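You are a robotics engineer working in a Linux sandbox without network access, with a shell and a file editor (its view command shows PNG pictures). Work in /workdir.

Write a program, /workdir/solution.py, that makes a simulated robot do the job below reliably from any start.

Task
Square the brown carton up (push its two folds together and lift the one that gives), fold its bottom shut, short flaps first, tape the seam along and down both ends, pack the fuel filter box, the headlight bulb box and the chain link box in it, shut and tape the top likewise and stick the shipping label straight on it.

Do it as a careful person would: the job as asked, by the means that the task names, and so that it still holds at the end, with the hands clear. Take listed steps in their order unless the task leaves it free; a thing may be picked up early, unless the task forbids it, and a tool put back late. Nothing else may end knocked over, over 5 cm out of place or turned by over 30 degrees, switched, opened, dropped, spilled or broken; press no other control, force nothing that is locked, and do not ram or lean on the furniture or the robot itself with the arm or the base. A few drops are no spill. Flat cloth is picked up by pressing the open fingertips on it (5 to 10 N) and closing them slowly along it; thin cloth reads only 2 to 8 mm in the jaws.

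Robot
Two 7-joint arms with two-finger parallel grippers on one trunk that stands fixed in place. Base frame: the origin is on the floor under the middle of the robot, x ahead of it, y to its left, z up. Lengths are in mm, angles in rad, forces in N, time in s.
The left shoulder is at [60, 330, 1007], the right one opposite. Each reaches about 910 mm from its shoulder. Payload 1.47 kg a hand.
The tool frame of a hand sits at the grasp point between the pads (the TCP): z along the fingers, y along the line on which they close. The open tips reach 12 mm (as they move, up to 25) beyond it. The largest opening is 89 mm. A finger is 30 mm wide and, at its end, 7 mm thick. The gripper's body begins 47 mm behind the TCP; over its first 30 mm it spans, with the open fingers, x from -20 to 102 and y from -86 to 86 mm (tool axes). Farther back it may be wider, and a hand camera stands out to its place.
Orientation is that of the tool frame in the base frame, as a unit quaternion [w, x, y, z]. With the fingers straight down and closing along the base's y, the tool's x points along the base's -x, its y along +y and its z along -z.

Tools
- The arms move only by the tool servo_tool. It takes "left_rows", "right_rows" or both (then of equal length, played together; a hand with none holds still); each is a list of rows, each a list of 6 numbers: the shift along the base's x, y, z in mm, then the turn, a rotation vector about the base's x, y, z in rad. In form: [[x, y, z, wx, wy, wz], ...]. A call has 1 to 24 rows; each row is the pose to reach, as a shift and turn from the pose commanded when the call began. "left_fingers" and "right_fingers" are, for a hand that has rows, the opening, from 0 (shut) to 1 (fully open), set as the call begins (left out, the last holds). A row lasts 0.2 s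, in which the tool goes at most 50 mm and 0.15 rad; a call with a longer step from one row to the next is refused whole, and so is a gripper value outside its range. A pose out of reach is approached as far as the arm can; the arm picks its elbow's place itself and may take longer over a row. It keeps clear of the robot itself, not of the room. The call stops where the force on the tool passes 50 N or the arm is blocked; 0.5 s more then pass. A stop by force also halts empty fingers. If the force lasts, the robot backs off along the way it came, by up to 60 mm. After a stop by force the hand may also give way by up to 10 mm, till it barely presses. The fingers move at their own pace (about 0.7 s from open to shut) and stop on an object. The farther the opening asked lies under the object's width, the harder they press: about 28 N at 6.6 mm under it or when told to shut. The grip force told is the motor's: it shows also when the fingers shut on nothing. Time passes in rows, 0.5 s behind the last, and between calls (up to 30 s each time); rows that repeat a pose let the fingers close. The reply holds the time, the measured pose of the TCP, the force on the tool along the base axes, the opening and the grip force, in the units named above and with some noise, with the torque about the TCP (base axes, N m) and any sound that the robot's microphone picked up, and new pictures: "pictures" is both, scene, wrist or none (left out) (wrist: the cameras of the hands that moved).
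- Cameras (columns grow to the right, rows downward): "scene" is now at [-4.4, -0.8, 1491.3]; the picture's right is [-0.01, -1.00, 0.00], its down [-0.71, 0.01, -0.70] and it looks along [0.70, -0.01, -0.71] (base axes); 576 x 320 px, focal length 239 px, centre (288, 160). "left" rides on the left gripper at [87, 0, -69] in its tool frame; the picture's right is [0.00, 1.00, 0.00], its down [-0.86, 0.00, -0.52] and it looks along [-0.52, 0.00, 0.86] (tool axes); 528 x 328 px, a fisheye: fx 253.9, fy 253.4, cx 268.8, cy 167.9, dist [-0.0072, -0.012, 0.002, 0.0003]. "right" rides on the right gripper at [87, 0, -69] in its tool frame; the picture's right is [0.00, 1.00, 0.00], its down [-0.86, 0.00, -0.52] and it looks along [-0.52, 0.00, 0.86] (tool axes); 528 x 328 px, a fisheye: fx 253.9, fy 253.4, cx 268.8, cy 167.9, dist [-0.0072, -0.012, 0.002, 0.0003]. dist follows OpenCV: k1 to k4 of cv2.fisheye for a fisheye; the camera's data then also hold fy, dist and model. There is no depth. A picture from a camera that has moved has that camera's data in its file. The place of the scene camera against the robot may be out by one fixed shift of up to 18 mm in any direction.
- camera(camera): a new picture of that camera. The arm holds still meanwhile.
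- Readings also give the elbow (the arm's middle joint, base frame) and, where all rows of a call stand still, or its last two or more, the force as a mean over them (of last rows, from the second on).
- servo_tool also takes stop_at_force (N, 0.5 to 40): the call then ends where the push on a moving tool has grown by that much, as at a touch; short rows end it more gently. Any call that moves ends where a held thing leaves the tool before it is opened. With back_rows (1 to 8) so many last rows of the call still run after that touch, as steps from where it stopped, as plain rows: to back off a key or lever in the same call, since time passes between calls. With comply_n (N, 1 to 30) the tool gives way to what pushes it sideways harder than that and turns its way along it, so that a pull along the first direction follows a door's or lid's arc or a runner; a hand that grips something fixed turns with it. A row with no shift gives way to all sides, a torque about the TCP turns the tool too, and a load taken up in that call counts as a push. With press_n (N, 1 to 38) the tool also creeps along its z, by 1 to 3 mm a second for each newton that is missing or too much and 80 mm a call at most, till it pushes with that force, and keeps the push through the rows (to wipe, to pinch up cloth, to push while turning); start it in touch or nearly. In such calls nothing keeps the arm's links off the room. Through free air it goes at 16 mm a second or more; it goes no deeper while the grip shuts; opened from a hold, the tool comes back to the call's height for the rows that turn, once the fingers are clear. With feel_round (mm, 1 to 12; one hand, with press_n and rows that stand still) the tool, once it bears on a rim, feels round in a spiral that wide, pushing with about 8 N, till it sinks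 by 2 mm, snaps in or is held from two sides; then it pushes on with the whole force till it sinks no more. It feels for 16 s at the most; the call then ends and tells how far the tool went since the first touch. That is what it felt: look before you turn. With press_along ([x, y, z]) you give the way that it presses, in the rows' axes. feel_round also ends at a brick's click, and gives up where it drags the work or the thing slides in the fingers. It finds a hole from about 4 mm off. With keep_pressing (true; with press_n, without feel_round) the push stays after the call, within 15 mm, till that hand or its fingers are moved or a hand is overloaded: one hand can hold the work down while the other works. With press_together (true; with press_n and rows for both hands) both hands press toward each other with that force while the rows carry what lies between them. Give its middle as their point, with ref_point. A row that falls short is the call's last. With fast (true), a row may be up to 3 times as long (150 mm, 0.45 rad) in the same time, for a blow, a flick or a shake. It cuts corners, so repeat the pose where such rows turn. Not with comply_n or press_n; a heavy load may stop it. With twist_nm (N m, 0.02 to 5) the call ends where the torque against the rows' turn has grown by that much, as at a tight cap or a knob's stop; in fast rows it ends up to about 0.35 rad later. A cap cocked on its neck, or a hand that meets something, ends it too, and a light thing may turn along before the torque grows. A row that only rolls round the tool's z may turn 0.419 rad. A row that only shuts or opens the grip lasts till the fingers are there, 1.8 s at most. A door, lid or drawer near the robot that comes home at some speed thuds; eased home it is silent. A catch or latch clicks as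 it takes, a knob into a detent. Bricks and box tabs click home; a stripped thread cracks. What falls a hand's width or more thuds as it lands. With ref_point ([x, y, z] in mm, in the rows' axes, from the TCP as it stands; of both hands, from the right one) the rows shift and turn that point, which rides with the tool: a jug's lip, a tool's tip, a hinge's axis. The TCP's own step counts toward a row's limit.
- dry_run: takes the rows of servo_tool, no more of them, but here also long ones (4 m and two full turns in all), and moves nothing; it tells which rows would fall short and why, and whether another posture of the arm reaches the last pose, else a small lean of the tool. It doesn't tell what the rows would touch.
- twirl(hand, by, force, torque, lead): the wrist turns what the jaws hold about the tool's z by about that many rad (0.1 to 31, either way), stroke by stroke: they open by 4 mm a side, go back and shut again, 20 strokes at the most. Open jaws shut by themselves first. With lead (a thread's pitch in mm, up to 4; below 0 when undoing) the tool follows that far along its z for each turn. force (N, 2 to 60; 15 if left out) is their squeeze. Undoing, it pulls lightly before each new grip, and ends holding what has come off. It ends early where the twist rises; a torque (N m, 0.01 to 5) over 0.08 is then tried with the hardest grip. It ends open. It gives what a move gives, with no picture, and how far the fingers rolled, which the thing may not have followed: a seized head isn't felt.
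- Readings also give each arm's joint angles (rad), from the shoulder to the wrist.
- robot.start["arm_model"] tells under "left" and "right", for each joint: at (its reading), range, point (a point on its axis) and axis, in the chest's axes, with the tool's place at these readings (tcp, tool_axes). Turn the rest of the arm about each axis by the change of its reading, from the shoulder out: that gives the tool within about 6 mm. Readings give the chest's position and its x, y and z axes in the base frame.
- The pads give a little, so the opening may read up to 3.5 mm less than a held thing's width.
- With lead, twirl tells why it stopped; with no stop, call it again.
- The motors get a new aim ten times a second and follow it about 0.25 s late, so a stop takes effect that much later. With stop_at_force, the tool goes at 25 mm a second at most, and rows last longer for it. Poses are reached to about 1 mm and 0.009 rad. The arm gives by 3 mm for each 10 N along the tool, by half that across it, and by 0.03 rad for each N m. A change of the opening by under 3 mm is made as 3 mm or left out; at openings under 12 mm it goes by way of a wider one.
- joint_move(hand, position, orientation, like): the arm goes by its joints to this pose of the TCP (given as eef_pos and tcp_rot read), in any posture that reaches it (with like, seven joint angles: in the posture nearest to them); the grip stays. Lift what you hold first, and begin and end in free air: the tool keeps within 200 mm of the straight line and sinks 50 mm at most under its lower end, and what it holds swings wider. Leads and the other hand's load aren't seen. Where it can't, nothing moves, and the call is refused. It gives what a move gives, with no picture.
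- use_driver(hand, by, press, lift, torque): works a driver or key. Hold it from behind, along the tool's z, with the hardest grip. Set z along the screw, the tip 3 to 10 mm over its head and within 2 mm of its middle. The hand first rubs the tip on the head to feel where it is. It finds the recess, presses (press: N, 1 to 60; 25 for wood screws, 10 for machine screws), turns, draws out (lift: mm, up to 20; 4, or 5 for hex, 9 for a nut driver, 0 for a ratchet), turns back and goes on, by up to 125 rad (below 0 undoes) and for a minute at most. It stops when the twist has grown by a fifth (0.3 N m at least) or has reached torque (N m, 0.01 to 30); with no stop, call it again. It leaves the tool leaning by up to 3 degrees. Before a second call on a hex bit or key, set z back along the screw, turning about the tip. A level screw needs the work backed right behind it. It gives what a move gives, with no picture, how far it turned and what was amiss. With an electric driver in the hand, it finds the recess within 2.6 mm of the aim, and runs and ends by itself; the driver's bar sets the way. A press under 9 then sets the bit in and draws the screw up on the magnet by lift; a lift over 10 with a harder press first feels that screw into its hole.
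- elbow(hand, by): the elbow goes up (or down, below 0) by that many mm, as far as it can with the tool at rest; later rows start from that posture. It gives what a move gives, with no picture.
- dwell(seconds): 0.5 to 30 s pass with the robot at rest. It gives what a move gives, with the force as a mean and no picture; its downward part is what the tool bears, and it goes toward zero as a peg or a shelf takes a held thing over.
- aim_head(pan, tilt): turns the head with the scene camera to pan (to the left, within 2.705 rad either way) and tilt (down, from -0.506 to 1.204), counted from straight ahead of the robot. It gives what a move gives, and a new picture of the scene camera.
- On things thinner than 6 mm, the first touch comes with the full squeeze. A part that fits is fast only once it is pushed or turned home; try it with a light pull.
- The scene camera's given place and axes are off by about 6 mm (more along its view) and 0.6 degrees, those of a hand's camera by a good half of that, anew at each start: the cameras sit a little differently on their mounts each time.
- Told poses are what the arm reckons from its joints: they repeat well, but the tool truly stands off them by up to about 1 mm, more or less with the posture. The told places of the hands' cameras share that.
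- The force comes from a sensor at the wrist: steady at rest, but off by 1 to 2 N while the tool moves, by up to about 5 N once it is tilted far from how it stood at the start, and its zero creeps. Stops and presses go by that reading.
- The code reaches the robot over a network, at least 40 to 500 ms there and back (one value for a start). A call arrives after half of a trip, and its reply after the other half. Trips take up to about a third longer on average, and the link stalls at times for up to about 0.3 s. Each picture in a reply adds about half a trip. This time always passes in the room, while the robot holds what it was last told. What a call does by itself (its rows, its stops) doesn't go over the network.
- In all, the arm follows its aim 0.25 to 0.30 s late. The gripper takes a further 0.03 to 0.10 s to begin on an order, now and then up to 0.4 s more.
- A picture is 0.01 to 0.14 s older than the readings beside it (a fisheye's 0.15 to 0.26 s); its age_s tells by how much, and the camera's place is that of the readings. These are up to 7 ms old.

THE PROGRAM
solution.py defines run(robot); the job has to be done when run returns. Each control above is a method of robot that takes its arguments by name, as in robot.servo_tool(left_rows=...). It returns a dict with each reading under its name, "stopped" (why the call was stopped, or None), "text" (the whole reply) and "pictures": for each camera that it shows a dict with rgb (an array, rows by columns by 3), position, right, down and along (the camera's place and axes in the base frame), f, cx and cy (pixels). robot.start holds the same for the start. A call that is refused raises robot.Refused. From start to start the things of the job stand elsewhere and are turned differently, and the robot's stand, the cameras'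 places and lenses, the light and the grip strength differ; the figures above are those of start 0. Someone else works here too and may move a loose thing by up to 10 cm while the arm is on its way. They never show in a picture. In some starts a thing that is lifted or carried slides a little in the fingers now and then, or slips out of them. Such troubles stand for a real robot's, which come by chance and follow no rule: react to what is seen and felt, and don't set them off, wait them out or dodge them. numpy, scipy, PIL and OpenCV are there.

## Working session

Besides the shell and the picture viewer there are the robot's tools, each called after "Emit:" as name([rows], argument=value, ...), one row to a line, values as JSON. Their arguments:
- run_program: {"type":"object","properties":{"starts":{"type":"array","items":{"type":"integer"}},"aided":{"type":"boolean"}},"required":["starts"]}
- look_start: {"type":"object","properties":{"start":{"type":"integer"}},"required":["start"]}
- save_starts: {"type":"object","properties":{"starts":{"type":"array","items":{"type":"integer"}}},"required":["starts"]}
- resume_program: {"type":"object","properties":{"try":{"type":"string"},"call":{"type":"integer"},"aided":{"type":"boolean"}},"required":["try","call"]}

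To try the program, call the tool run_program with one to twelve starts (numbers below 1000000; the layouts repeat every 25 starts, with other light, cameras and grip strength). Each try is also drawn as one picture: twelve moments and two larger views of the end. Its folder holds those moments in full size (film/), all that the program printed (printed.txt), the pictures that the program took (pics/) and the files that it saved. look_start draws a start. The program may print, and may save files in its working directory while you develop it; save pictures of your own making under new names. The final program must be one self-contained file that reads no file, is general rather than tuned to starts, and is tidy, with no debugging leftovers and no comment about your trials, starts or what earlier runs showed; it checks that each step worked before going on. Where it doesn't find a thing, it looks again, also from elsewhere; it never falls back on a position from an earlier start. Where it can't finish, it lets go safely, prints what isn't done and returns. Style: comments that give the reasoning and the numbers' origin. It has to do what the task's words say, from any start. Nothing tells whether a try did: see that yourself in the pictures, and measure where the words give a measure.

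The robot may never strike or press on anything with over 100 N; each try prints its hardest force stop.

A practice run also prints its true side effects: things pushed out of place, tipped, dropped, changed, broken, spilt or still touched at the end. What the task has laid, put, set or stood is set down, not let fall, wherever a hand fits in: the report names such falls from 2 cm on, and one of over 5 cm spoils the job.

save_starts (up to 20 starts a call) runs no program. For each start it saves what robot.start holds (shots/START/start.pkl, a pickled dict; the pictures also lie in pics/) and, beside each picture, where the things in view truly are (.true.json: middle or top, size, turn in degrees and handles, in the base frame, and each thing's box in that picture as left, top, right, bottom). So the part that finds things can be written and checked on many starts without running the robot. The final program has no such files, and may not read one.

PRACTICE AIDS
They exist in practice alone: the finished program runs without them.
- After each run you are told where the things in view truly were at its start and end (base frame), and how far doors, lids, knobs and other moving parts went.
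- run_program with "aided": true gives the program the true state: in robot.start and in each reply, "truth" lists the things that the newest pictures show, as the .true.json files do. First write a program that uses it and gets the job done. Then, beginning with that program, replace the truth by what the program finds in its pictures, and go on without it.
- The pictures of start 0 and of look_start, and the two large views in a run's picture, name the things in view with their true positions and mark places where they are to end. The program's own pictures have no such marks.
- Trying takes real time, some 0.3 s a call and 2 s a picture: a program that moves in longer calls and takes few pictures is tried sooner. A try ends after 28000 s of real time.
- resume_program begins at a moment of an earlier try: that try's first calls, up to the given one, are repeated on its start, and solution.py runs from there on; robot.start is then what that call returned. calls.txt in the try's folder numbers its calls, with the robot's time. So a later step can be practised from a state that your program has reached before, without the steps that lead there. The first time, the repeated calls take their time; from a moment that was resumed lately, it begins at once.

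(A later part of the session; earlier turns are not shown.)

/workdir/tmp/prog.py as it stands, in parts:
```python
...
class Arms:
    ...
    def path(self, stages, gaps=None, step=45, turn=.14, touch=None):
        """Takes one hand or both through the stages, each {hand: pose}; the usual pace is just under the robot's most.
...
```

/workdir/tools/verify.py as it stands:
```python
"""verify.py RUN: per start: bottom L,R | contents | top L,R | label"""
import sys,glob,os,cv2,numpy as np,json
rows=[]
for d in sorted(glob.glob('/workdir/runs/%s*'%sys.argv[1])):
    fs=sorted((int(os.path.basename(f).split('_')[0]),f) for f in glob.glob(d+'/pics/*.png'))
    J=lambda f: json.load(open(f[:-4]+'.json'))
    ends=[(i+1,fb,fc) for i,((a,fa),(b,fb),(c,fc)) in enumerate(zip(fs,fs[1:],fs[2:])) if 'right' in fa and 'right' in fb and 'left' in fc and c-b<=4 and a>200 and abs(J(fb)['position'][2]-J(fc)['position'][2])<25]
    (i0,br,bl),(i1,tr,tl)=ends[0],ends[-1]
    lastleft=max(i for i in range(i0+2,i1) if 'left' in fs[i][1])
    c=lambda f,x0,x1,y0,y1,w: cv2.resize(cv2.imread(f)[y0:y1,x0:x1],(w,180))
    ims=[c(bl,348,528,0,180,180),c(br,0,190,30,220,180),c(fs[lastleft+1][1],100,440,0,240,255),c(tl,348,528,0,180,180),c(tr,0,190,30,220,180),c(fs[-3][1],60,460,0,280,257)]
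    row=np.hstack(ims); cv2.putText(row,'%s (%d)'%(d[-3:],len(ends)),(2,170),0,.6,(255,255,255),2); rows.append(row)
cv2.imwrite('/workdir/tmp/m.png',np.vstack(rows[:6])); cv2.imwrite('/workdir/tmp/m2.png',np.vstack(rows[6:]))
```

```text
truly, at the start (base frame, mm): fuel filter box middle [523.0, -15.0, 822.0], turned 33.0 degrees; brown carton inside top [635.0, -190.0, 879.0], turned -84.0 degrees; headlight bulb box middle [683.0, 176.0, 820.0], turned -163.0 degrees; chain link box middle [597.0, 89.0, 814.0], turned 123.0 degrees; shipping label middle [722.0, 40.0, 875.0], turned -90.0 degrees; brown carton front bottom flap middle [591.0, -195.0, 802.0], turned to -0.0 degrees (shut 90.0, open 0.0); brown carton left bottom flap middle [591.0, -165.0, 808.0], turned to 0.0 degrees (shut 90.0, open 0.0); brown carton back bottom flap middle [606.0, -344.0, 811.0], turned to 0.0 degrees (shut 90.0, open 0.0); brown carton left wall middle [673.0, -156.0, 808.0], turned to 2.0 degrees (shut 90.0, open 0.0); brown carton back wall middle [692.0, -335.0, 811.0], turned to 178.0 degrees (shut 90.0, open 0.0); label stand middle [740.0, 40.0, 837.0], turned -90.0 degrees
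truly, at the end (base frame, mm): brown carton middle [626.0, -179.0, 850.0], turned -91.0 degrees; shipping label middle [581.0, -177.0, 900.0], turned 179.0 degrees; brown carton left top flap middle [551.0, -111.0, 894.0], turned to 89.7 degrees (shut 90.0, open 0.0); brown carton left wall middle [551.0, -73.0, 850.0], turned to 89.0 degrees (shut 90.0, open 0.0); red tape gun middle [656.0, -575.0, 829.0], turned 8.0 degrees; label stand middle [740.0, 40.0, 837.0], turned -90.0 degrees; brown carton back top flap middle [511.0, -180.0, 898.0], turned to 89.9 degrees (shut 90.0, open 0.0); brown carton front top flap middle [588.0, -179.0, 898.0], turned to 90.0 degrees (shut 90.0, open 0.0); brown carton back wall middle [473.0, -179.0, 850.0], turned to 91.0 degrees (shut 90.0, open 0.0); brown carton right wall middle [548.0, -286.0, 850.0], turned to 89.0 degrees (shut 90.0, open 0.0); brown carton right top flap middle [548.0, -248.0, 894.0], turned to 89.7 degrees (shut 90.0, open 0.0)
truly, parts that move: brown carton front bottom flap turns from 90 (shut) to 0 (open) degrees: -0 at the start, -0 to 90.3 on the way, 90 at the end; brown carton left bottom flap turns from 90 (shut) to 0 (open) degrees: 0 at the start, 0 to 90 on the way, 89.7 at the end; brown carton back bottom flap turns from 90 (shut) to 0 (open) degrees: 0 at the start, 0 to 90.3 on the way, 90 at the end; brown carton left wall turns from 90 (shut) to 0 (open) degrees: 2 at the start, 2 to 135 on the way, 89 at the end; brown carton back wall turns from 90 (shut) to 0 (open) degrees: 178 at the start, 45 to 178 on the way, 91 at the end; brown carton back top flap turns from 90 (shut) to 0 (open) degrees: 0 at the start, -1.3 to 90.3 on the way, 89.9 at the end; brown carton left top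 flap turns from 90 (shut) to 0 (open) degrees: 0 at the start, 0 to 90 on the way, 89.7 at the end; brown carton front top flap turns from 90 (shut) to 0 (open) degrees: -0 at the start, -1.4 to 90.3 on the way, 90 at the end
Could not pack the chain link box: the jaws missed the chain link box
Could not tape the top: the right hand has lost its load
The carton is packed, taped and labelled.

start 190: the program ran to its end; ended at 1149 s after 604 calls; force stops 0; side effects: none; picture: runs/078_start190/film.png
truly, at the start (base frame, mm): brown carton middle [571.0, -183.0, 802.0], turned -59.0 degrees; fuel filter box middle [476.0, 26.0, 822.0], turned -7.0 degrees; brown carton inside top [535.0, -204.0, 878.0], turned -59.0 degrees; headlight bulb box middle [544.0, 111.0, 820.0], turned 178.0 degrees; chain link box middle [477.0, 277.0, 814.0], turned -149.0 degrees; shipping label middle [647.0, 45.0, 875.0], turned -90.0 degrees; brown carton left bottom flap middle [485.0, -199.0, 808.0], turned to 0.0 degrees (shut 90.0, open 0.0); brown carton front bottom flap middle [497.0, -227.0, 802.0], turned to 0.0 degrees (shut 90.0, open 0.0); brown carton left wall middle [555.0, -157.0, 808.0], turned to 2.0 degrees (shut 90.0, open 0.0); brown carton left top flap middle [626.0, -114.0, 808.0], turned to 0.0 degrees (shut 90.0, open 0.0); brown carton back bottom flap middle [574.0, -355.0, 811.0], turned to 0.0 degrees (shut 90.0, open 0.0); label stand middle [665.0, 45.0, 837.0], turned -90.0 degrees; brown carton front top flap middle [645.0, -138.0, 802.0], turned to 0.0 degrees (shut 90.0, open 0.0); brown carton back wall middle [648.0, -311.0, 811.0], turned to 178.0 degrees (shut 90.0, open 0.0)
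truly, at the end (base frame, mm): brown carton middle [587.0, -179.0, 850.0], turned -90.0 degrees; shipping label middle [544.0, -180.0, 900.0], turned -178.0 degrees; label stand middle [665.0, 45.0, 837.0], turned -90.0 degrees; brown carton left top flap middle [511.0, -113.0, 894.0], turned to 89.7 degrees (shut 90.0, open 0.0); brown carton left wall middle [509.0, -75.0, 850.0], turned to 88.5 degrees (shut 90.0, open 0.0); red tape gun middle [607.0, -576.0, 829.0], turned -7.0 degrees; brown carton front top flap middle [549.0, -179.0, 898.0], turned to 89.9 degrees (shut 90.0, open 0.0); brown carton back top flap middle [472.0, -184.0, 898.0], turned to 89.9 degrees (shut 90.0, open 0.0); brown carton right wall middle [511.0, -288.0, 850.0], turned to 88.5 degrees (shut 90.0, open 0.0); brown carton right top flap middle [510.0, -250.0, 894.0], turned to 89.7 degrees (shut 90.0, open 0.0); brown carton back wall middle [433.0, -184.0, 850.0], turned to 91.5 degrees (shut 90.0, open 0.0)
truly, parts that move: brown carton left bottom flap turns from 90 (shut) to 0 (open) degrees: 0 at the start, 0 to 90 on the way, 89.7 at the end; brown carton front bottom flap turns from 90 (shut) to 0 (open) degrees: 0 at the start, 0 to 90.3 on the way, 90 at the end; brown carton left wall turns from 90 (shut) to 0 (open) degrees: 2 at the start, 2 to 135 on the way, 88.5 at the end; brown carton left top flap turns from 90 (shut) to 0 (open) degrees: 0 at the start, 0 to 90 on the way, 89.7 at the end; brown carton back bottom flap turns from 90 (shut) to 0 (open) degrees: 0 at the start, 0 to 90.3 on the way, 90 at the end; brown carton front top flap turns from 90 (shut) to 0 (open) degrees: 0 at the start, -1.3 to 90.3 on the way, 89.9 at the end; brown carton back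 wall turns from 90 (shut) to 0 (open) degrees: 178 at the start, 45 to 178 on the way, 91.5 at the end; brown carton back top flap turns from 90 (shut) to 0 (open) degrees: 0 at the start, -1.3 to 90.3 on the way, 89.9 at the end
The carton is packed, taped and labelled.

start 191: the program ran to its end; ended at 1150 s after 600 calls; force stops 0; side effects: none; picture: runs/078_start191/film.png
truly, at the start (base frame, mm): fuel filter box middle [512.0, -53.0, 822.0], turned -55.0 degrees; brown carton inside top [576.0, -249.0, 879.0], turned -106.0 degrees; headlight bulb box middle [500.0, 40.0, 820.0], turned 3.0 degrees; chain link box middle [557.0, 124.0, 814.0], turned -115.0 degrees; shipping label middle [672.0, -10.0, 875.0], turned -90.0 degrees; brown carton back bottom flap middle [492.0, -381.0, 811.0], turned to 0.0 degrees (shut 90.0, open 0.0); brown carton front bottom flap middle [534.0, -237.0, 802.0], turned to -0.0 degrees (shut 90.0, open 0.0); brown carton left bottom flap middle [546.0, -209.0, 808.0], turned to 0.0 degrees (shut 90.0, open 0.0); brown carton back wall middle [575.0, -405.0, 811.0], turned to 178.0 degrees (shut 90.0, open 0.0); brown carton left wall middle [625.0, -232.0, 808.0], turned to 2.0 degrees (shut 90.0, open 0.0); brown carton back top flap middle [658.0, -429.0, 811.0], turned to 0.0 degrees (shut 90.0, open 0.0); brown carton left top flap middle [704.0, -255.0, 808.0], turned to 0.0 degrees (shut 90.0, open 0.0); brown carton front top flap middle [700.0, -285.0, 802.0], turned to -0.0 degrees (shut 90.0, open 0.0); label stand middle [690.0, -10.0, 837.0], turned -90.0 degrees
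truly, at the end (base frame, mm): brown carton middle [584.0, -211.0, 850.0], turned -91.0 degrees; shipping label middle [541.0, -211.0, 900.0], turned 179.0 degrees; red tape gun middle [601.0, -630.0, 829.0], turned 9.0 degrees; brown carton left wall middle [510.0, -104.0, 850.0], turned to 89.4 degrees (shut 90.0, open 0.0); brown carton left top flap middle [509.0, -142.0, 894.0], turned to 89.7 degrees (shut 90.0, open 0.0); label stand middle [690.0, -10.0, 837.0], turned -90.0 degrees; brown carton front top flap middle [546.0, -211.0, 898.0], turned to 90.0 degrees (shut 90.0, open 0.0); brown carton back top flap middle [469.0, -211.0, 898.0], turned to 90.0 degrees (shut 90.0, open 0.0); brown carton back wall middle [431.0, -210.0, 850.0], turned to 90.6 degrees (shut 90.0, open 0.0); brown carton right wall middle [505.0, -317.0, 850.0], turned to 89.4 degrees (shut 90.0, open 0.0); brown carton right top flap middle [506.0, -279.0, 894.0], turned to 89.7 degrees (shut 90.0, open 0.0)
truly, parts that move: brown carton back bottom flap turns from 90 (shut) to 0 (open) degrees: 0 at the start, 0 to 90.3 on the way, 90 at the end; brown carton front bottom flap turns from 90 (shut) to 0 (open) degrees: -0 at the start, -0 to 90.3 on the way, 90 at the end; brown carton left bottom flap turns from 90 (shut) to 0 (open) degrees: 0 at the start, 0 to 90 on the way, 89.7 at the end; brown carton back wall turns from 90 (shut) to 0 (open) degrees: 178 at the start, 45 to 178 on the way, 90.6 at the end; brown carton left wall turns from 90 (shut) to 0 (open) degrees: 2 at the start, 2 to 135 on the way, 89.4 at the end; brown carton back top flap turns from 90 (shut) to 0 (open) degrees: 0 at the start, -1.1 to 90.3 on the way, 90 at the end; brown carton left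 top flap turns from 90 (shut) to 0 (open) degrees: 0 at the start, 0 to 90 on the way, 89.7 at the end; brown carton front top flap turns from 90 (shut) to 0 (open) degrees: -0 at the start, -1.1 to 90.3 on the way, 90 at the end
The carton is packed, taped and labelled.

start 192: the program ran to its end; ended at 1059 s after 587 calls; force stops 0; side effects: none; picture: runs/078_start192/film.png
truly, at the start (base frame, mm): fuel filter box middle [576.0, 212.0, 822.0], turned -141.0 degrees; brown carton inside top [533.0, -251.0, 878.0], turned -113.0 degrees; headlight bulb box middle [569.0, 99.0, 820.0], turned -26.0 degrees; chain link box middle [468.0, 0.0, 814.0], turned 165.0 degrees; shipping label middle [672.0, -10.0, 875.0], turned -90.0 degrees; brown carton front bottom flap middle [493.0, -234.0, 802.0], turned to 0.0 degrees (shut 90.0, open 0.0); brown carton left bottom flap middle [508.0, -208.0, 808.0], turned to 0.0 degrees (shut 90.0, open 0.0); brown carton back bottom flap middle [434.0, -372.0, 811.0], turned to 0.0 degrees (shut 90.0, open 0.0); brown carton right bottom flap middle [425.0, -401.0, 804.0], turned to -0.0 degrees (shut 90.0, open 0.0); brown carton left wall middle [584.0, -240.0, 808.0], turned to 2.0 degrees (shut 90.0, open 0.0); brown carton back wall middle [513.0, -406.0, 811.0], turned to 178.0 degrees (shut 90.0, open 0.0); brown carton left top flap middle [660.0, -273.0, 808.0], turned to 0.0 degrees (shut 90.0, open 0.0); brown carton front top flap middle [651.0, -302.0, 802.0], turned to 0.0 degrees (shut 90.0, open 0.0); brown carton back top flap middle [592.0, -440.0, 811.0], turned to 0.0 degrees (shut 90.0, open 0.0); label stand middle [690.0, -10.0, 837.0], turned -90.0 degrees
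truly, at the end (base frame, mm): brown carton middle [585.0, -208.0, 850.0], turned -90.0 degrees; shipping label middle [539.0, -211.0, 900.0], turned -180.0 degrees; red tape gun middle [599.0, -673.0, 829.0], turned 10.0 degrees; brown carton left wall middle [508.0, -103.0, 850.0], turned to 88.1 degrees (shut 90.0, open 0.0); brown carton left top flap middle [509.0, -141.0, 894.0], turned to 89.7 degrees (shut 90.0, open 0.0); label stand middle [690.0, -10.0, 837.0], turned -90.0 degrees; brown carton front top flap middle [547.0, -208.0, 898.0], turned to 90.0 degrees (shut 90.0, open 0.0); brown carton back top flap middle [469.0, -212.0, 898.0], turned to 90.0 degrees (shut 90.0, open 0.0); brown carton back wall middle [431.0, -212.0, 850.0], turned to 91.9 degrees (shut 90.0, open 0.0); brown carton right top flap middle [507.0, -279.0, 894.0], turned to 89.7 degrees (shut 90.0, open 0.0)
truly, parts that move: brown carton front bottom flap turns from 90 (shut) to 0 (open) degrees: 0 at the start, 0 to 90.3 on the way, 90 at the end; brown carton left bottom flap turns from 90 (shut) to 0 (open) degrees: 0 at the start, 0 to 90 on the way, 89.7 at the end; brown carton back bottom flap turns from 90 (shut) to 0 (open) degrees: 0 at the start, 0 to 90.3 on the way, 90 at the end; brown carton right bottom flap turns from 90 (shut) to 0 (open) degrees: -0 at the start, -0 to 90 on the way, 89.7 at the end; brown carton left wall turns from 90 (shut) to 0 (open) degrees: 2 at the start, 2 to 135 on the way, 88.1 at the end; brown carton back wall turns from 90 (shut) to 0 (open) degrees: 178 at the start, 45 to 178 on the way, 91.9 at the end; brown carton left top flap turns from 90 (shut) to 0 (open) degrees: 0 at the start, 0 to 90 on the way, 89.7 at the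 end; brown carton front top flap turns from 90 (shut) to 0 (open) degrees: 0 at the start, -1.2 to 90.3 on the way, 90 at the end
The carton is packed, taped and labelled.

start 193: the program ran to its end; ended at 1216 s after 641 calls; force stops 0; side effects: none; picture: runs/078_start193/film.png
truly, at the start (base frame, mm): brown carton middle [536.0, -141.0, 802.0], turned -113.0 degrees; fuel filter box middle [510.0, 107.0, 822.0], turned 170.0 degrees; brown carton inside top [497.0, -124.0, 879.0], turned -113.0 degrees; headlight bulb box middle [589.0, 243.0, 820.0], turned -22.0 degrees; chain link box middle [449.0, 303.0, 814.0], turned -74.0 degrees; shipping label middle [622.0, 90.0, 875.0], turned -90.0 degrees; brown carton back bottom flap middle [397.0, -244.0, 811.0], turned to 0.0 degrees (shut 90.0, open 0.0); brown carton back wall middle [476.0, -279.0, 811.0], turned to 178.0 degrees (shut 90.0, open 0.0); brown carton front bottom flap middle [456.0, -107.0, 802.0], turned to -0.0 degrees (shut 90.0, open 0.0); brown carton left bottom flap middle [472.0, -81.0, 808.0], turned to 0.0 degrees (shut 90.0, open 0.0); brown carton left wall middle [548.0, -114.0, 808.0], turned to 2.0 degrees (shut 90.0, open 0.0); brown carton back top flap middle [555.0, -313.0, 811.0], turned to 0.0 degrees (shut 90.0, open 0.0); brown carton front top flap middle [615.0, -176.0, 802.0], turned to -0.0 degrees (shut 90.0, open 0.0); brown carton left top flap middle [623.0, -147.0, 808.0], turned to 0.0 degrees (shut 90.0, open 0.0); label stand middle [640.0, 90.0, 837.0], turned -90.0 degrees; red tape gun middle [578.0, -538.0, 829.0], turned -10.0 degrees
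truly, at the end (base frame, mm): brown carton middle [583.0, -178.0, 850.0], turned -91.0 degrees; shipping label middle [540.0, -176.0, 900.0], turned 180.0 degrees; label stand middle [640.0, 90.0, 837.0], turned -90.0 degrees; brown carton left top flap middle [507.0, -110.0, 894.0], turned to 89.7 degrees (shut 90.0, open 0.0); brown carton left wall middle [507.0, -72.0, 850.0], turned to 89.1 degrees (shut 90.0, open 0.0); red tape gun middle [575.0, -538.0, 829.0], turned -9.0 degrees; brown carton front top flap middle [545.0, -178.0, 898.0], turned to 89.9 degrees (shut 90.0, open 0.0); brown carton right wall middle [505.0, -285.0, 850.0], turned to 89.1 degrees (shut 90.0, open 0.0); brown carton left bottom flap middle [507.0, -110.0, 805.0], turned to 89.7 degrees (shut 90.0, open 0.0); brown carton back top flap middle [467.0, -179.0, 898.0], turned to 89.9 degrees (shut 90.0, open 0.0); brown carton right top flap middle [505.0, -247.0, 894.0], turned to 89.7 degrees (shut 90.0, open 0.0); brown carton back wall middle [429.0, -179.0, 850.0], turned to 90.9 degrees (shut 90.0, open 0.0)
truly, parts that move: brown carton back bottom flap turns from 90 (shut) to 0 (open) degrees: 0 at the start, 0 to 90.3 on the way, 90 at the end; brown carton back wall turns from 90 (shut) to 0 (open) degrees: 178 at the start, 45 to 178 on the way, 90.9 at the end; brown carton front bottom flap turns from 90 (shut) to 0 (open) degrees: -0 at the start, -0 to 90.3 on the way, 90 at the end; brown carton left bottom flap turns from 90 (shut) to 0 (open) degrees: 0 at the start, 0 to 90 on the way, 89.7 at the end; brown carton left wall turns from 90 (shut) to 0 (open) degrees: 2 at the start, 2 to 135 on the way, 89.1 at the end; brown carton back top flap turns from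 90 (shut) to 0 (open) degrees: 0 at the start, -1.2 to 90.3 on the way, 89.9 at the end; brown carton front top flap turns from 90 (shut) to 0 (open) degrees: -0 at the start, -1.3 to 90.3 on the way, 89.9 at the end; brown carton left top flap turns from 90 (shut) to 0 (open) degrees: 0 at the start, 0 to 90 on the way, 89.7 at the end
The carton is packed, taped and labelled.

start 194: the program ran to its end; ended at 1315 s after 645 calls; force stops 0; side effects: none; picture: runs/078_start194/film.png
truly, at the start (base frame, mm): fuel filter box middle [417.0, 31.0, 822.0], turned 71.0 degrees; brown carton inside top [573.0, -183.0, 879.0], turned 178.0 degrees; headlight bulb box middle [509.0, 210.0, 820.0], turned -88.0 degrees; chain link box middle [528.0, 103.0, 814.0], turned 6.0 degrees; shipping label middle [536.0, -18.0, 875.0], turned -96.0 degrees; brown carton back wall middle [422.0, -220.0, 811.0], turned to 178.0 degrees (shut 90.0, open 0.0); brown carton right bottom flap middle [394.0, -137.0, 804.0], turned to -0.0 degrees (shut 90.0, open 0.0); brown carton back bottom flap middle [424.0, -134.0, 811.0], turned to 0.0 degrees (shut 90.0, open 0.0); brown carton back top flap middle [419.0, -307.0, 811.0], turned to 0.0 degrees (shut 90.0, open 0.0); label stand middle [553.0, -20.0, 837.0], turned -96.0 degrees; brown carton front bottom flap middle [574.0, -139.0, 802.0], turned to -0.0 degrees (shut 90.0, open 0.0); brown carton left wall middle [601.0, -226.0, 808.0], turned to 2.0 degrees (shut 90.0, open 0.0); brown carton left bottom flap middle [604.0, -143.0, 808.0], turned to 0.0 degrees (shut 90.0, open 0.0); brown carton front top flap middle [569.0, -311.0, 802.0], turned to -0.0 degrees (shut 90.0, open 0.0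); brown carton left top flap middle [599.0, -308.0, 808.0], turned to 0.0 degrees (shut 90.0, open 0.0)
truly, at the end (base frame, mm): brown carton middle [535.0, -286.0, 850.0], turned -89.0 degrees; shipping label middle [487.0, -286.0, 900.0], turned -179.0 degrees; label stand middle [553.0, -20.0, 837.0], turned -96.0 degrees; red tape gun middle [577.0, -653.0, 829.0], turned 5.0 degrees; brown carton right wall middle [460.0, -395.0, 850.0], turned to 89.6 degrees (shut 90.0, open 0.0); brown carton right top flap middle [459.0, -357.0, 894.0], turned to 89.7 degrees (shut 90.0, open 0.0); brown carton left wall middle [456.0, -181.0, 850.0], turned to 89.6 degrees (shut 90.0, open 0.0); brown carton left top flap middle [457.0, -220.0, 894.0], turned to 89.7 degrees (shut 90.0, open 0.0); brown carton back top flap middle [420.0, -289.0, 898.0], turned to 89.9 degrees (shut 90.0, open 0.0); brown carton front top flap middle [497.0, -287.0, 898.0], turned to 90.0 degrees (shut 90.0, open 0.0)
truly, parts that move: brown carton back wall turns from 90 (shut) to 0 (open) degrees: 178 at the start, 45 to 178 on the way, 90.4 at the end; brown carton right bottom flap turns from 90 (shut) to 0 (open) degrees: -0 at the start, -0 to 90.2 on the way, 89.7 at the end; brown carton back bottom flap turns from 90 (shut) to 0 (open) degrees: 0 at the start, 0 to 90.3 on the way, 90 at the end; brown carton back top flap turns from 90 (shut) to 0 (open) degrees: 0 at the start, -1.3 to 90.3 on the way, 89.9 at the end; brown carton front bottom flap turns from 90 (shut) to 0 (open) degrees: -0 at the start, -0 to 90.3 on the way, 90 at the end; brown carton left wall turns from 90 (shut) to 0 (open) degrees: 2 at the start, 2 to 135 on the way, 89.6 at the end; brown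 carton left bottom flap turns from 90 (shut) to 0 (open) degrees: 0 at the start, 0 to 90 on the way, 89.7 at the end; brown carton front top flap turns from 90 (shut) to 0 (open) degrees: -0 at the start, -1.3 to 90.3 on the way, 90 at the end
The carton is packed, taped and labelled.

start 195: the program ran to its end; ended at 1107 s after 607 calls; force stops 0; side effects: none; picture: runs/078_start195/film.png
truly, at the start (base frame, mm): fuel filter box middle [462.0, 147.0, 822.0], turned 1.0 degrees; brown carton inside top [558.0, -185.0, 878.0], turned -90.0 degrees; headlight bulb box middle [614.0, 167.0, 820.0], turned 155.0 degrees; chain link box middle [534.0, 248.0, 814.0], turned -177.0 degrees; shipping label middle [672.0, 40.0, 875.0], turned -90.0 degrees; brown carton left bottom flap middle [518.0, -155.0, 808.0], turned to 0.0 degrees (shut 90.0, open 0.0); brown carton front bottom flap middle [514.0, -185.0, 802.0], turned to 0.0 degrees (shut 90.0, open 0.0); brown carton back bottom flap middle [514.0, -335.0, 811.0], turned to 0.0 degrees (shut 90.0, open 0.0); brown carton left wall middle [600.0, -155.0, 808.0], turned to 2.0 degrees (shut 90.0, open 0.0); brown carton back wall middle [600.0, -335.0, 811.0], turned to 178.0 degrees (shut 90.0, open 0.0); brown carton left top flap middle [682.0, -155.0, 808.0], turned to 0.0 degrees (shut 90.0, open 0.0); brown carton front top flap middle [686.0, -185.0, 802.0], turned to 0.0 degrees (shut 90.0, open 0.0); brown carton back top flap middle [686.0, -335.0, 811.0], turned to 0.0 degrees (shut 90.0, open 0.0); label stand middle [690.0, 40.0, 837.0], turned -90.0 degrees
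truly, at the end (base frame, mm): brown carton middle [584.0, -180.0, 850.0], turned -90.0 degrees; shipping label middle [542.0, -180.0, 900.0], turned -180.0 degrees; brown carton left top flap middle [508.0, -112.0, 894.0], turned to 89.7 degrees (shut 90.0, open 0.0); brown carton left wall middle [507.0, -74.0, 850.0], turned to 88.8 degrees (shut 90.0, open 0.0); label stand middle [690.0, 40.0, 837.0], turned -90.0 degrees; red tape gun middle [606.0, -579.0, 829.0], turned 9.0 degrees; brown carton front top flap middle [545.0, -180.0, 898.0], turned to 90.0 degrees (shut 90.0, open 0.0); brown carton back top flap middle [468.0, -182.0, 898.0], turned to 90.0 degrees (shut 90.0, open 0.0); brown carton back wall middle [430.0, -182.0, 850.0], turned to 91.2 degrees (shut 90.0, open 0.0); brown carton right wall middle [506.0, -288.0, 850.0], turned to 88.8 degrees (shut 90.0, open 0.0); brown carton right top flap middle [506.0, -250.0, 894.0], turned to 89.7 degrees (shut 90.0, open 0.0)
truly, parts that move: brown carton left bottom flap turns from 90 (shut) to 0 (open) degrees: 0 at the start, 0 to 90 on the way, 89.7 at the end; brown carton front bottom flap turns from 90 (shut) to 0 (open) degrees: 0 at the start, 0 to 90.3 on the way, 90 at the end; brown carton back bottom flap turns from 90 (shut) to 0 (open) degrees: 0 at the start, 0 to 90.3 on the way, 90 at the end; brown carton left wall turns from 90 (shut) to 0 (open) degrees: 2 at the start, 2 to 135 on the way, 88.8 at the end; brown carton back wall turns from 90 (shut) to 0 (open) degrees: 178 at the start, 45 to 178 on the way, 91.2 at the end; brown carton left top flap turns from 90 (shut) to 0 (open) degrees: 0 at the start, 0 to 90 on the way, 89.7 at the end; brown carton front top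 flap turns from 90 (shut) to 0 (open) degrees: 0 at the start, -1.4 to 90.3 on the way, 90 at the end; brown carton back top flap turns from 90 (shut) to 0 (open) degrees: 0 at the start, -1.3 to 90.3 on the way, 90 at the end
The carton is packed, taped and labelled.

start 196: the program ran to its end; ended at 1120 s after 616 calls; force stops 0; side effects: none; picture: runs/078_start196/film.png
truly, at the start (base frame, mm): brown carton middle [461.0, -138.0, 802.0], turned -84.0 degrees; fuel filter box middle [438.0, 27.0, 822.0], turned 20.0 degrees; brown carton inside top [419.0, -142.0, 879.0], turned -84.0 degrees; headlight bulb box middle [419.0, 112.0, 820.0], turned -9.0 degrees; chain link box middle [503.0, 295.0, 814.0], turned 114.0 degrees; shipping label middle [571.0, 60.0, 875.0], turned -55.0 degrees; brown carton left bottom flap middle [376.0, -116.0, 808.0], turned to 0.0 degrees (shut 90.0, open 0.0); brown carton front bottom flap middle [375.0, -147.0, 802.0], turned to -0.0 degrees (shut 90.0, open 0.0); brown carton left wall middle [458.0, -108.0, 808.0], turned to 2.0 degrees (shut 90.0, open 0.0); brown carton back bottom flap middle [391.0, -296.0, 811.0], turned to 0.0 degrees (shut 90.0, open 0.0); label stand middle [586.0, 71.0, 837.0], turned -55.0 degrees; brown carton back wall middle [476.0, -287.0, 811.0], turned to 178.0 degrees (shut 90.0, open 0.0); brown carton left top flap middle [540.0, -100.0, 808.0], turned to 0.0 degrees (shut 90.0, open 0.0); brown carton front top flap middle [547.0, -129.0, 802.0], turned to -0.0 degrees (shut 90.0, open 0.0); brown carton back top flap middle [562.0, -278.0, 811.0], turned to 0.0 degrees (shut 90.0, open 0.0)
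truly, at the end (base frame, mm): brown carton middle [574.0, -220.0, 850.0], turned -90.0 degrees; shipping label middle [530.0, -220.0, 900.0], turned 180.0 degrees; label stand middle [586.0, 71.0, 837.0], turned -55.0 degrees; red tape gun middle [544.0, -487.0, 829.0], turned 26.0 degrees; brown carton right top flap middle [497.0, -290.0, 894.0], turned to 89.7 degrees (shut 90.0, open 0.0); brown carton right wall middle [498.0, -328.0, 850.0], turned to 89.3 degrees (shut 90.0, open 0.0); brown carton left wall middle [497.0, -114.0, 850.0], turned to 89.3 degrees (shut 90.0, open 0.0); brown carton left top flap middle [498.0, -153.0, 894.0], turned to 89.7 degrees (shut 90.0, open 0.0); brown carton back top flap middle [459.0, -222.0, 898.0], turned to 89.9 degrees (shut 90.0, open 0.0); brown carton front top flap middle [536.0, -220.0, 898.0], turned to 90.0 degrees (shut 90.0, open 0.0); brown carton back wall middle [421.0, -222.0, 850.0], turned to 90.7 degrees (shut 90.0, open 0.0)
truly, parts that move: brown carton left bottom flap turns from 90 (shut) to 0 (open) degrees: 0 at the start, 0 to 90 on the way, 89.7 at the end; brown carton front bottom flap turns from 90 (shut) to 0 (open) degrees: -0 at the start, -0 to 90.3 on the way, 90 at the end; brown carton left wall turns from 90 (shut) to 0 (open) degrees: 2 at the start, 2 to 135 on the way, 89.3 at the end; brown carton back bottom flap turns from 90 (shut) to 0 (open) degrees: 0 at the start, 0 to 90.3 on the way, 90 at the end; brown carton back wall turns from 90 (shut) to 0 (open) degrees: 178 at the start, 45 to 178 on the way, 90.7 at the end; brown carton left top flap turns from 90 (shut) to 0 (open) degrees: 0 at the start, 0 to 90 on the way, 89.7 at the end; brown carton front top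 flap turns from 90 (shut) to 0 (open) degrees: -0 at the start, -0.4 to 90.3 on the way, 90 at the end; brown carton back top flap turns from 90 (shut) to 0 (open) degrees: 0 at the start, -0.7 to 90.3 on the way, 89.9 at the end
Could not pack the fuel filter box: stopped in row 6 (left hand): the held thing left the tool; the commanded pose is now the measured one
The carton is packed, taped and labelled.

start 202: the program ran to its end; ended at 1199 s after 578 calls; force stops 0; side effects: none; picture: runs/078_start202/film.png
truly, at the start (base frame, mm): brown carton middle [550.0, -185.0, 802.0], turned -90.0 degrees; fuel filter box middle [477.0, 179.0, 822.0], turned -147.0 degrees; brown carton inside top [508.0, -185.0, 878.0], turned -90.0 degrees; headlight bulb box middle [433.0, 63.0, 820.0], turned -59.0 degrees; chain link box middle [627.0, 164.0, 814.0], turned -51.0 degrees; shipping label middle [622.0, 40.0, 875.0], turned -90.0 degrees; brown carton front bottom flap middle [464.0, -185.0, 802.0], turned to 0.0 degrees (shut 90.0, open 0.0); brown carton left bottom flap middle [468.0, -155.0, 808.0], turned to 0.0 degrees (shut 90.0, open 0.0); brown carton back bottom flap middle [464.0, -335.0, 811.0], turned to 0.0 degrees (shut 90.0, open 0.0); brown carton left wall middle [550.0, -155.0, 808.0], turned to 2.0 degrees (shut 90.0, open 0.0); brown carton back wall middle [550.0, -335.0, 811.0], turned to 178.0 degrees (shut 90.0, open 0.0); brown carton left top flap middle [632.0, -155.0, 808.0], turned to 0.0 degrees (shut 90.0, open 0.0); brown carton front top flap middle [636.0, -185.0, 802.0], turned to 0.0 degrees (shut 90.0, open 0.0); brown carton back top flap middle [636.0, -335.0, 811.0], turned to 0.0 degrees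 (shut 90.0, open 0.0); label stand middle [640.0, 40.0, 837.0], turned -90.0 degrees; red tape gun middle [559.0, -576.0, 829.0], turned 10.0 degrees
truly, at the end (base frame, mm): brown carton middle [586.0, -183.0, 850.0], turned -92.0 degrees; shipping label middle [542.0, -179.0, 900.0], turned 178.0 degrees; label stand middle [640.0, 40.0, 837.0], turned -90.0 degrees; brown carton left top flap middle [511.0, -112.0, 894.0], turned to 89.7 degrees (shut 90.0, open 0.0); brown carton left wall middle [513.0, -73.0, 850.0], turned to 90.0 degrees (shut 90.0, open 0.0); red tape gun middle [551.0, -579.0, 829.0], turned 9.0 degrees; brown carton front top flap middle [548.0, -182.0, 898.0], turned to 90.0 degrees (shut 90.0, open 0.0); brown carton back top flap middle [471.0, -179.0, 898.0], turned to 89.9 degrees (shut 90.0, open 0.0); brown carton left bottom flap middle [511.0, -112.0, 805.0], turned to 89.7 degrees (shut 90.0, open 0.0); brown carton back wall middle [432.0, -178.0, 850.0], turned to 90.0 degrees (shut 90.0, open 0.0); brown carton right wall middle [505.0, -287.0, 850.0], turned to 90.0 degrees (shut 90.0, open 0.0); brown carton right top flap middle [507.0, -249.0, 894.0], turned to 89.7 degrees (shut 90.0, open 0.0)
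truly, parts that move: brown carton front bottom flap turns from 90 (shut) to 0 (open) degrees: 0 at the start, 0 to 90.3 on the way, 90 at the end; brown carton left bottom flap turns from 90 (shut) to 0 (open) degrees: 0 at the start, 0 to 90 on the way, 89.7 at the end; brown carton back bottom flap turns from 90 (shut) to 0 (open) degrees: 0 at the start, 0 to 90.3 on the way, 90 at the end; brown carton left wall turns from 90 (shut) to 0 (open) degrees: 2 at the start, 2 to 135 on the way, 90 at the end; brown carton back wall turns from 90 (shut) to 0 (open) degrees: 178 at the start, 45 to 178 on the way, 90 at the end; brown carton left top flap turns from 90 (shut) to 0 (open) degrees: 0 at the start, 0 to 90 on the way, 89.7 at the end; brown carton front top flap turns from 90 (shut) to 0 (open) degrees: 0 at the start, -1.3 to 90.3 on the way, 90 at the end; brown carton back top flap turns from 90 (shut) to 0 (open) degrees: 0 at the start, -1.1 to 90.3 on the way, 89.9 at the end
The carton is packed, taped and labelled.
```

```bash
cd /workdir && cmp solution.py final_v10.py && echo same; python3 tools/verify.py 078; for s in 185 187 188 189 190 191 192 193 194 195 196 202; do echo $s $(ls runs/078_start$s/pics | wc -l) $(grep -ciE "left the tool|thud" runs/078_start$s/calls.txt); done; head -5 runs/078_start189/calls.txt | cut -c1-200
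```

```text
same
185 160 0
187 170 0
188 154 0
189 178 0
190 160 0
191 158 0
192 156 0
193 168 0
194 174 0
195 164 0
196 164 0
202 154 0
1 3.6 s joint_move
2 4.7 s dwell
3 8.1 s joint_move
4 9.2 s dwell
5 11.6 s servo_tool
```

View /workdir/runs/078_start189/film.png

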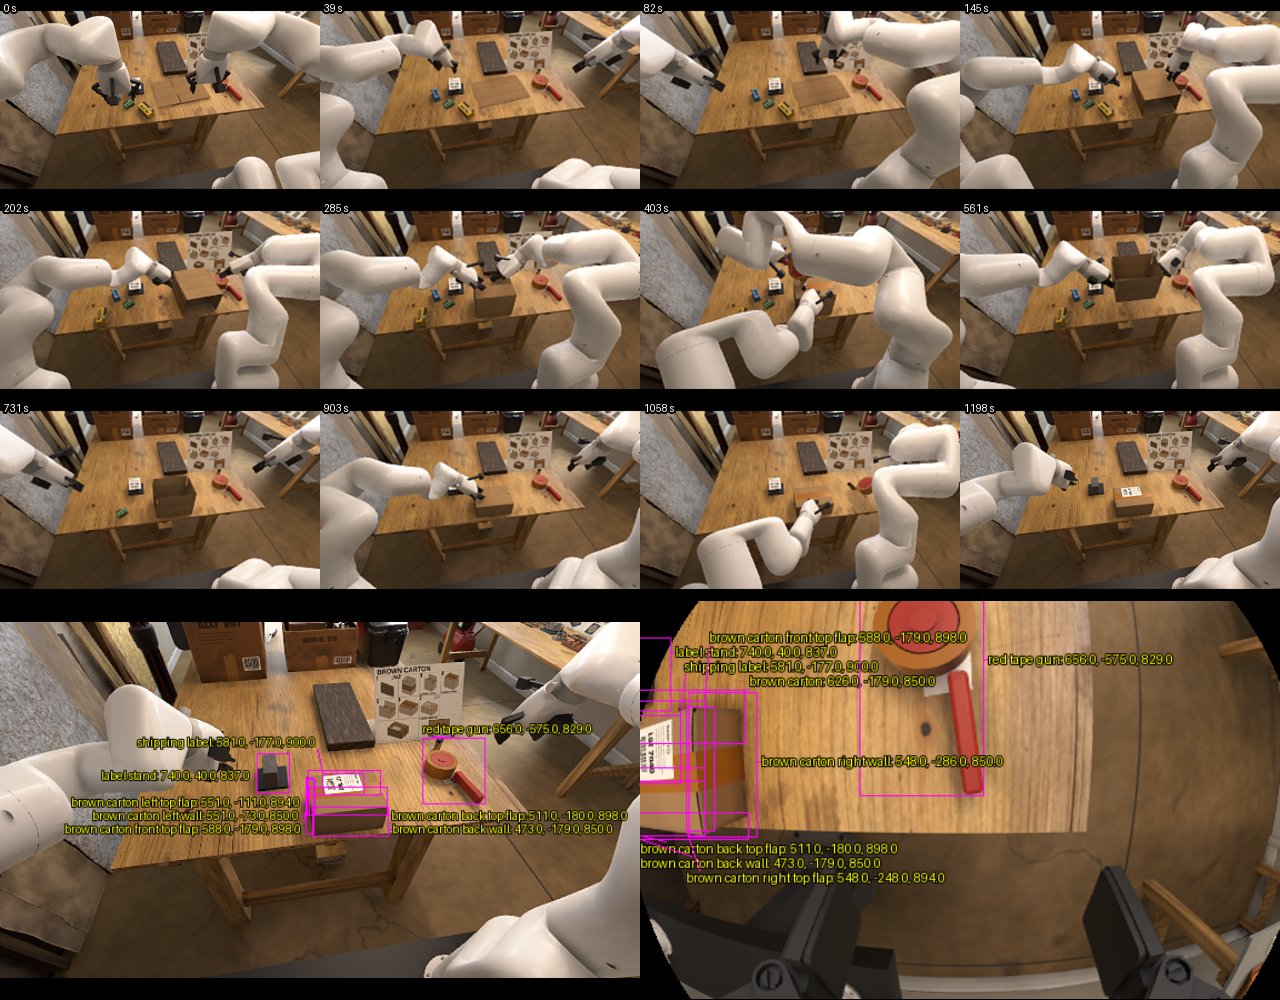

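View /workdir/tmp/m.png

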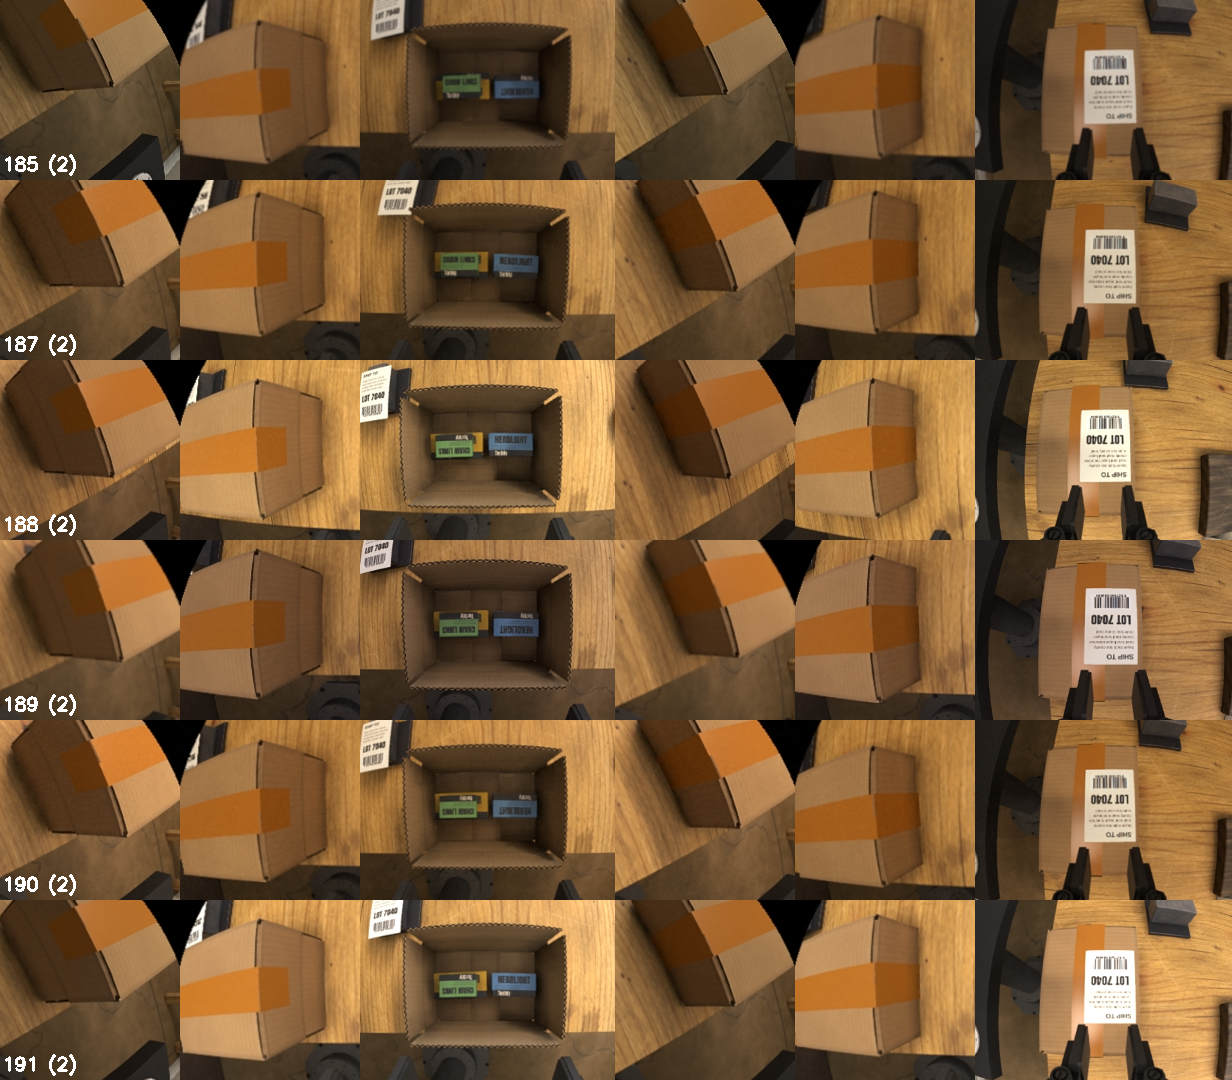

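View /workdir/tmp/m2.png

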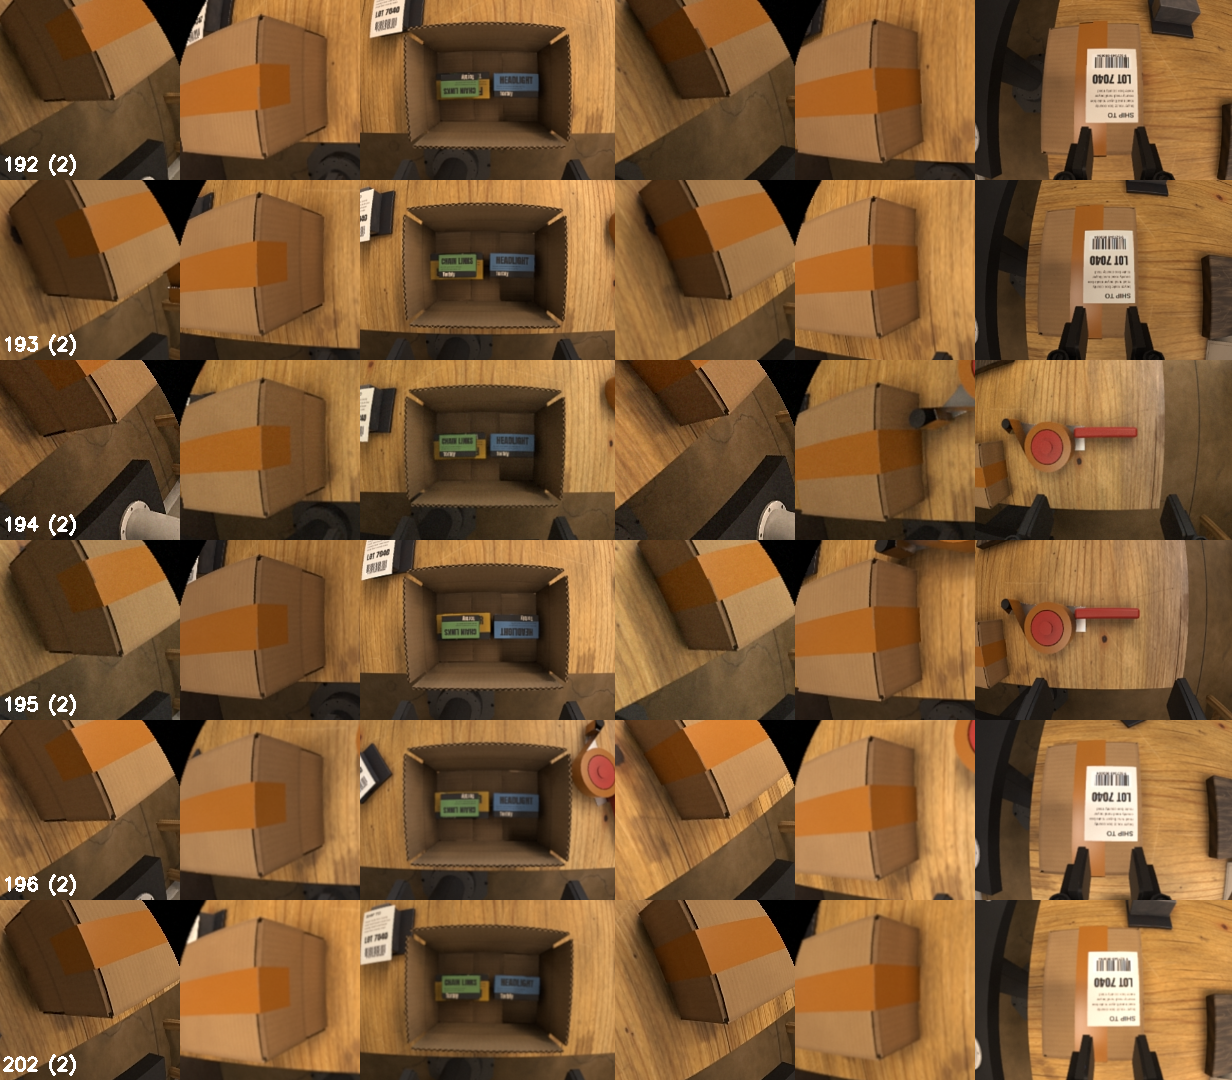

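```bash
cd /workdir && cat > tools/seq.py <<'E'
"""seq.py RUN START FROM TO: contact sheet of the program's pictures"""
import sys,glob,os,cv2,numpy as np
ims=[]
a=sys.argv[2:]
for s,lo,hi in zip(a[::3],a[1::3],a[2::3]):
    d=glob.glob('/workdir/runs/%s_start%s'%(sys.argv[1],s))[0]
    for n,f in sorted((int(os.path.basename(f).split('_')[0]),f) for f in glob.glob(d+'/pics/*.png')):
        if int(lo)<=n<=int(hi):
            im=cv2.resize(cv2.imread(f),(264,164)); cv2.putText(im,'%s %s'%(s,os.path.basename(f)[:-4]),(2,158),0,.5,(255,255,0),2); ims.append(im)
while len(ims)%5: ims.append(np.zeros_like(ims[0]))
cv2.imwrite('/workdir/tmp/m.png',np.vstack([np.hstack(ims[i:i+5]) for i in range(0,len(ims),5)]))
E
for s in 185 187 188 189 190 191 192 193 194 195 196 202; do echo $s: $(ls runs/078_start$s/pics/*.png | xargs -n1 basename | sed -E 's/_(.).*/\1/' | sort -n | awk '$0+0>150' | tr '\n' ' '); done
```

```text
185: 152r 176r 183r 187r 194r 204r 208r 275r 278r 281r 286r 303r 306r 309l 312r 314r 321r 339r 342r 361r 364r 370l 376l 391r 394r 401l 407l 422r 425r 431l 437l 449l 455l 470r 473r 495r 501r 506r 512r 517r 520r 589r 592r 595r 599r 616r 619r 622l 628r 635l 642l 650l 655r 668r 671r 673r
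187: 162r 182r 185r 208r 214r 219r 224r 230r 233r 299r 302r 305r 309r 325r 329r 332l 335r 337r 343r 362r 365r 383r 386r 392l 399l 414r 417r 423l 429l 440l 446l 462r 465r 471l 477l 492r 495r 518r 525r 529r 534r 539r 542r 608r 611r 614r 618r 635r 638r 641l 647r 653l 661l 669l 674r 687r 690r 692r
188: 157r 164r 168r 175r 180r 184r 249r 252r 256r 260r 277r 280r 284l 287r 289r 295r 314r 317r 335r 338r 345l 351l 366r 369r 376l 382l 398r 401r 407l 414l 428r 431r 454r 460r 464r 470r 476r 479r 544r 547r 550r 554r 571r 574r 577l 583r 589l 596l 605l 610r 622r 626r 628r
189: 154r 158r 183r 190r 194r 201r 211r 215r 284r 287r 290r 295r 312r 315r 318l 321r 323r 330r 348r 351r 369r 372r 379l 385l 400r 403r 409l 416l 431r 434r 440l 450r 457l 460l 463l 469l 484r 487r 510r 516r 521r 530r 532r 549r 551r 557r 561r 567r 577r 581r 649r 652r 655r 660r 676r 679r 682l 688r 695l 702l 710l 715r 728r 731r 733r
190: 160r 164r 188r 195r 199r 206r 211r 214r 283r 286r 289r 294r 311r 314r 317l 320r 322r 329r 347r 350r 369r 372r 378l 384l 399r 402r 409l 415l 430r 433r 439l 445l 460r 463r 486r 492r 496r 502r 507r 511r 578r 582r 585r 589r 605r 609r 612l 618r 624l 631l 639l 645r 657r 660r 662r
191: 155r 159r 183r 190r 194r 202r 207r 211r 279r 282r 285r 290r 307r 310r 313l 316r 318r 325r 343r 346r 365r 368r 374l 380l 395r 398r 405l 411l 426r 429r 435l 441l 457r 460r 483r 489r 493r 499r 504r 507r 573r 577r 580r 584r 600r 603r 607l 613r 619l 626l 634l 640r 652r 655r 657r
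192: 167r 174r 178r 186r 191r 195r 262r 265r 269r 273r 290r 293r 297l 300r 302r 308r 327r 330r 348r 351r 358l 364l 379r 382r 388l 395l 410r 413r 419l 425l 440r 443r 466r 472r 476r 482r 487r 491r 559r 562r 565r 569r 586r 589r 592l 598r 604l 611l 620l 625r 637r 640r 642r
193: 169r 176r 180r 187r 192r 196r 261r 264r 277r 280r 283l 286r 288r 304r 306r 323r 325r 341r 343r 359r 361r 367r 386r 389r 407r 410r 416l 423l 437r 440r 447l 453l 468r 471r 477l 483l 498r 501r 524r 530r 535r 541r 546r 549r 616r 619r 622r 626r 643r 646r 649l 655r 661l 668l 677l 682r 694r 697r 700r
194: 153r 173r 176r 199r 206r 210r 216r 222r 225r 292r 296r 299r 303r 320r 323r 327l 330r 332r 338r 357r 360r 378r 381r 387l 394l 409r 412r 418l 424l 440r 443r 449l 456l 470r 473r 496r 502r 506r 513r 519r 522r 588r 591r 594r 605r 608r 611l 618r 624l 631l 639l 644r 657r 660r 663r 667r 669r 684r 686r 702r 704r
195: 159r 165r 170r 176r 182r 185r 252r 255r 258r 263r 280r 283r 286l 289r 292r 298r 316r 320r 338r 341r 347l 354l 369r 372r 378l 384l 399r 402r 409l 415l 430r 433r 455r 462r 466r 472r 477r 480r 547r 550r 553r 565r 568r 571l 577r 583l 591l 599l 604r 617r 620r 623r 626r 628r 644r 646r 661r 663r
196: 159r 162r 187r 193r 198r 203r 209r 212r 279r 283r 286r 290r 307r 311r 314l 317r 319r 325r 344r 347r 365r 368r 375l 386r 393l 399l 414r 417r 423l 429l 444r 447r 454l 460l 475r 478r 501r 507r 511r 517r 522r 525r 590r 593r 596r 600r 617r 620r 623l 629r 635l 642l 651l 656r 668r 671r 674r
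202: 163r 169r 174r 180r 186r 189r 258r 262r 265r 269r 286r 290r 293l 296r 298r 304r 323r 326r 344r 347r 354l 360l 375r 378r 385l 391l 406r 409r 415l 421l 436r 439r 462r 468r 472r 478r 483r 487r 553r 556r 559r 563r 580r 583r 586l 592r 598l 605l 614l 619r 631r 635r 637r
```

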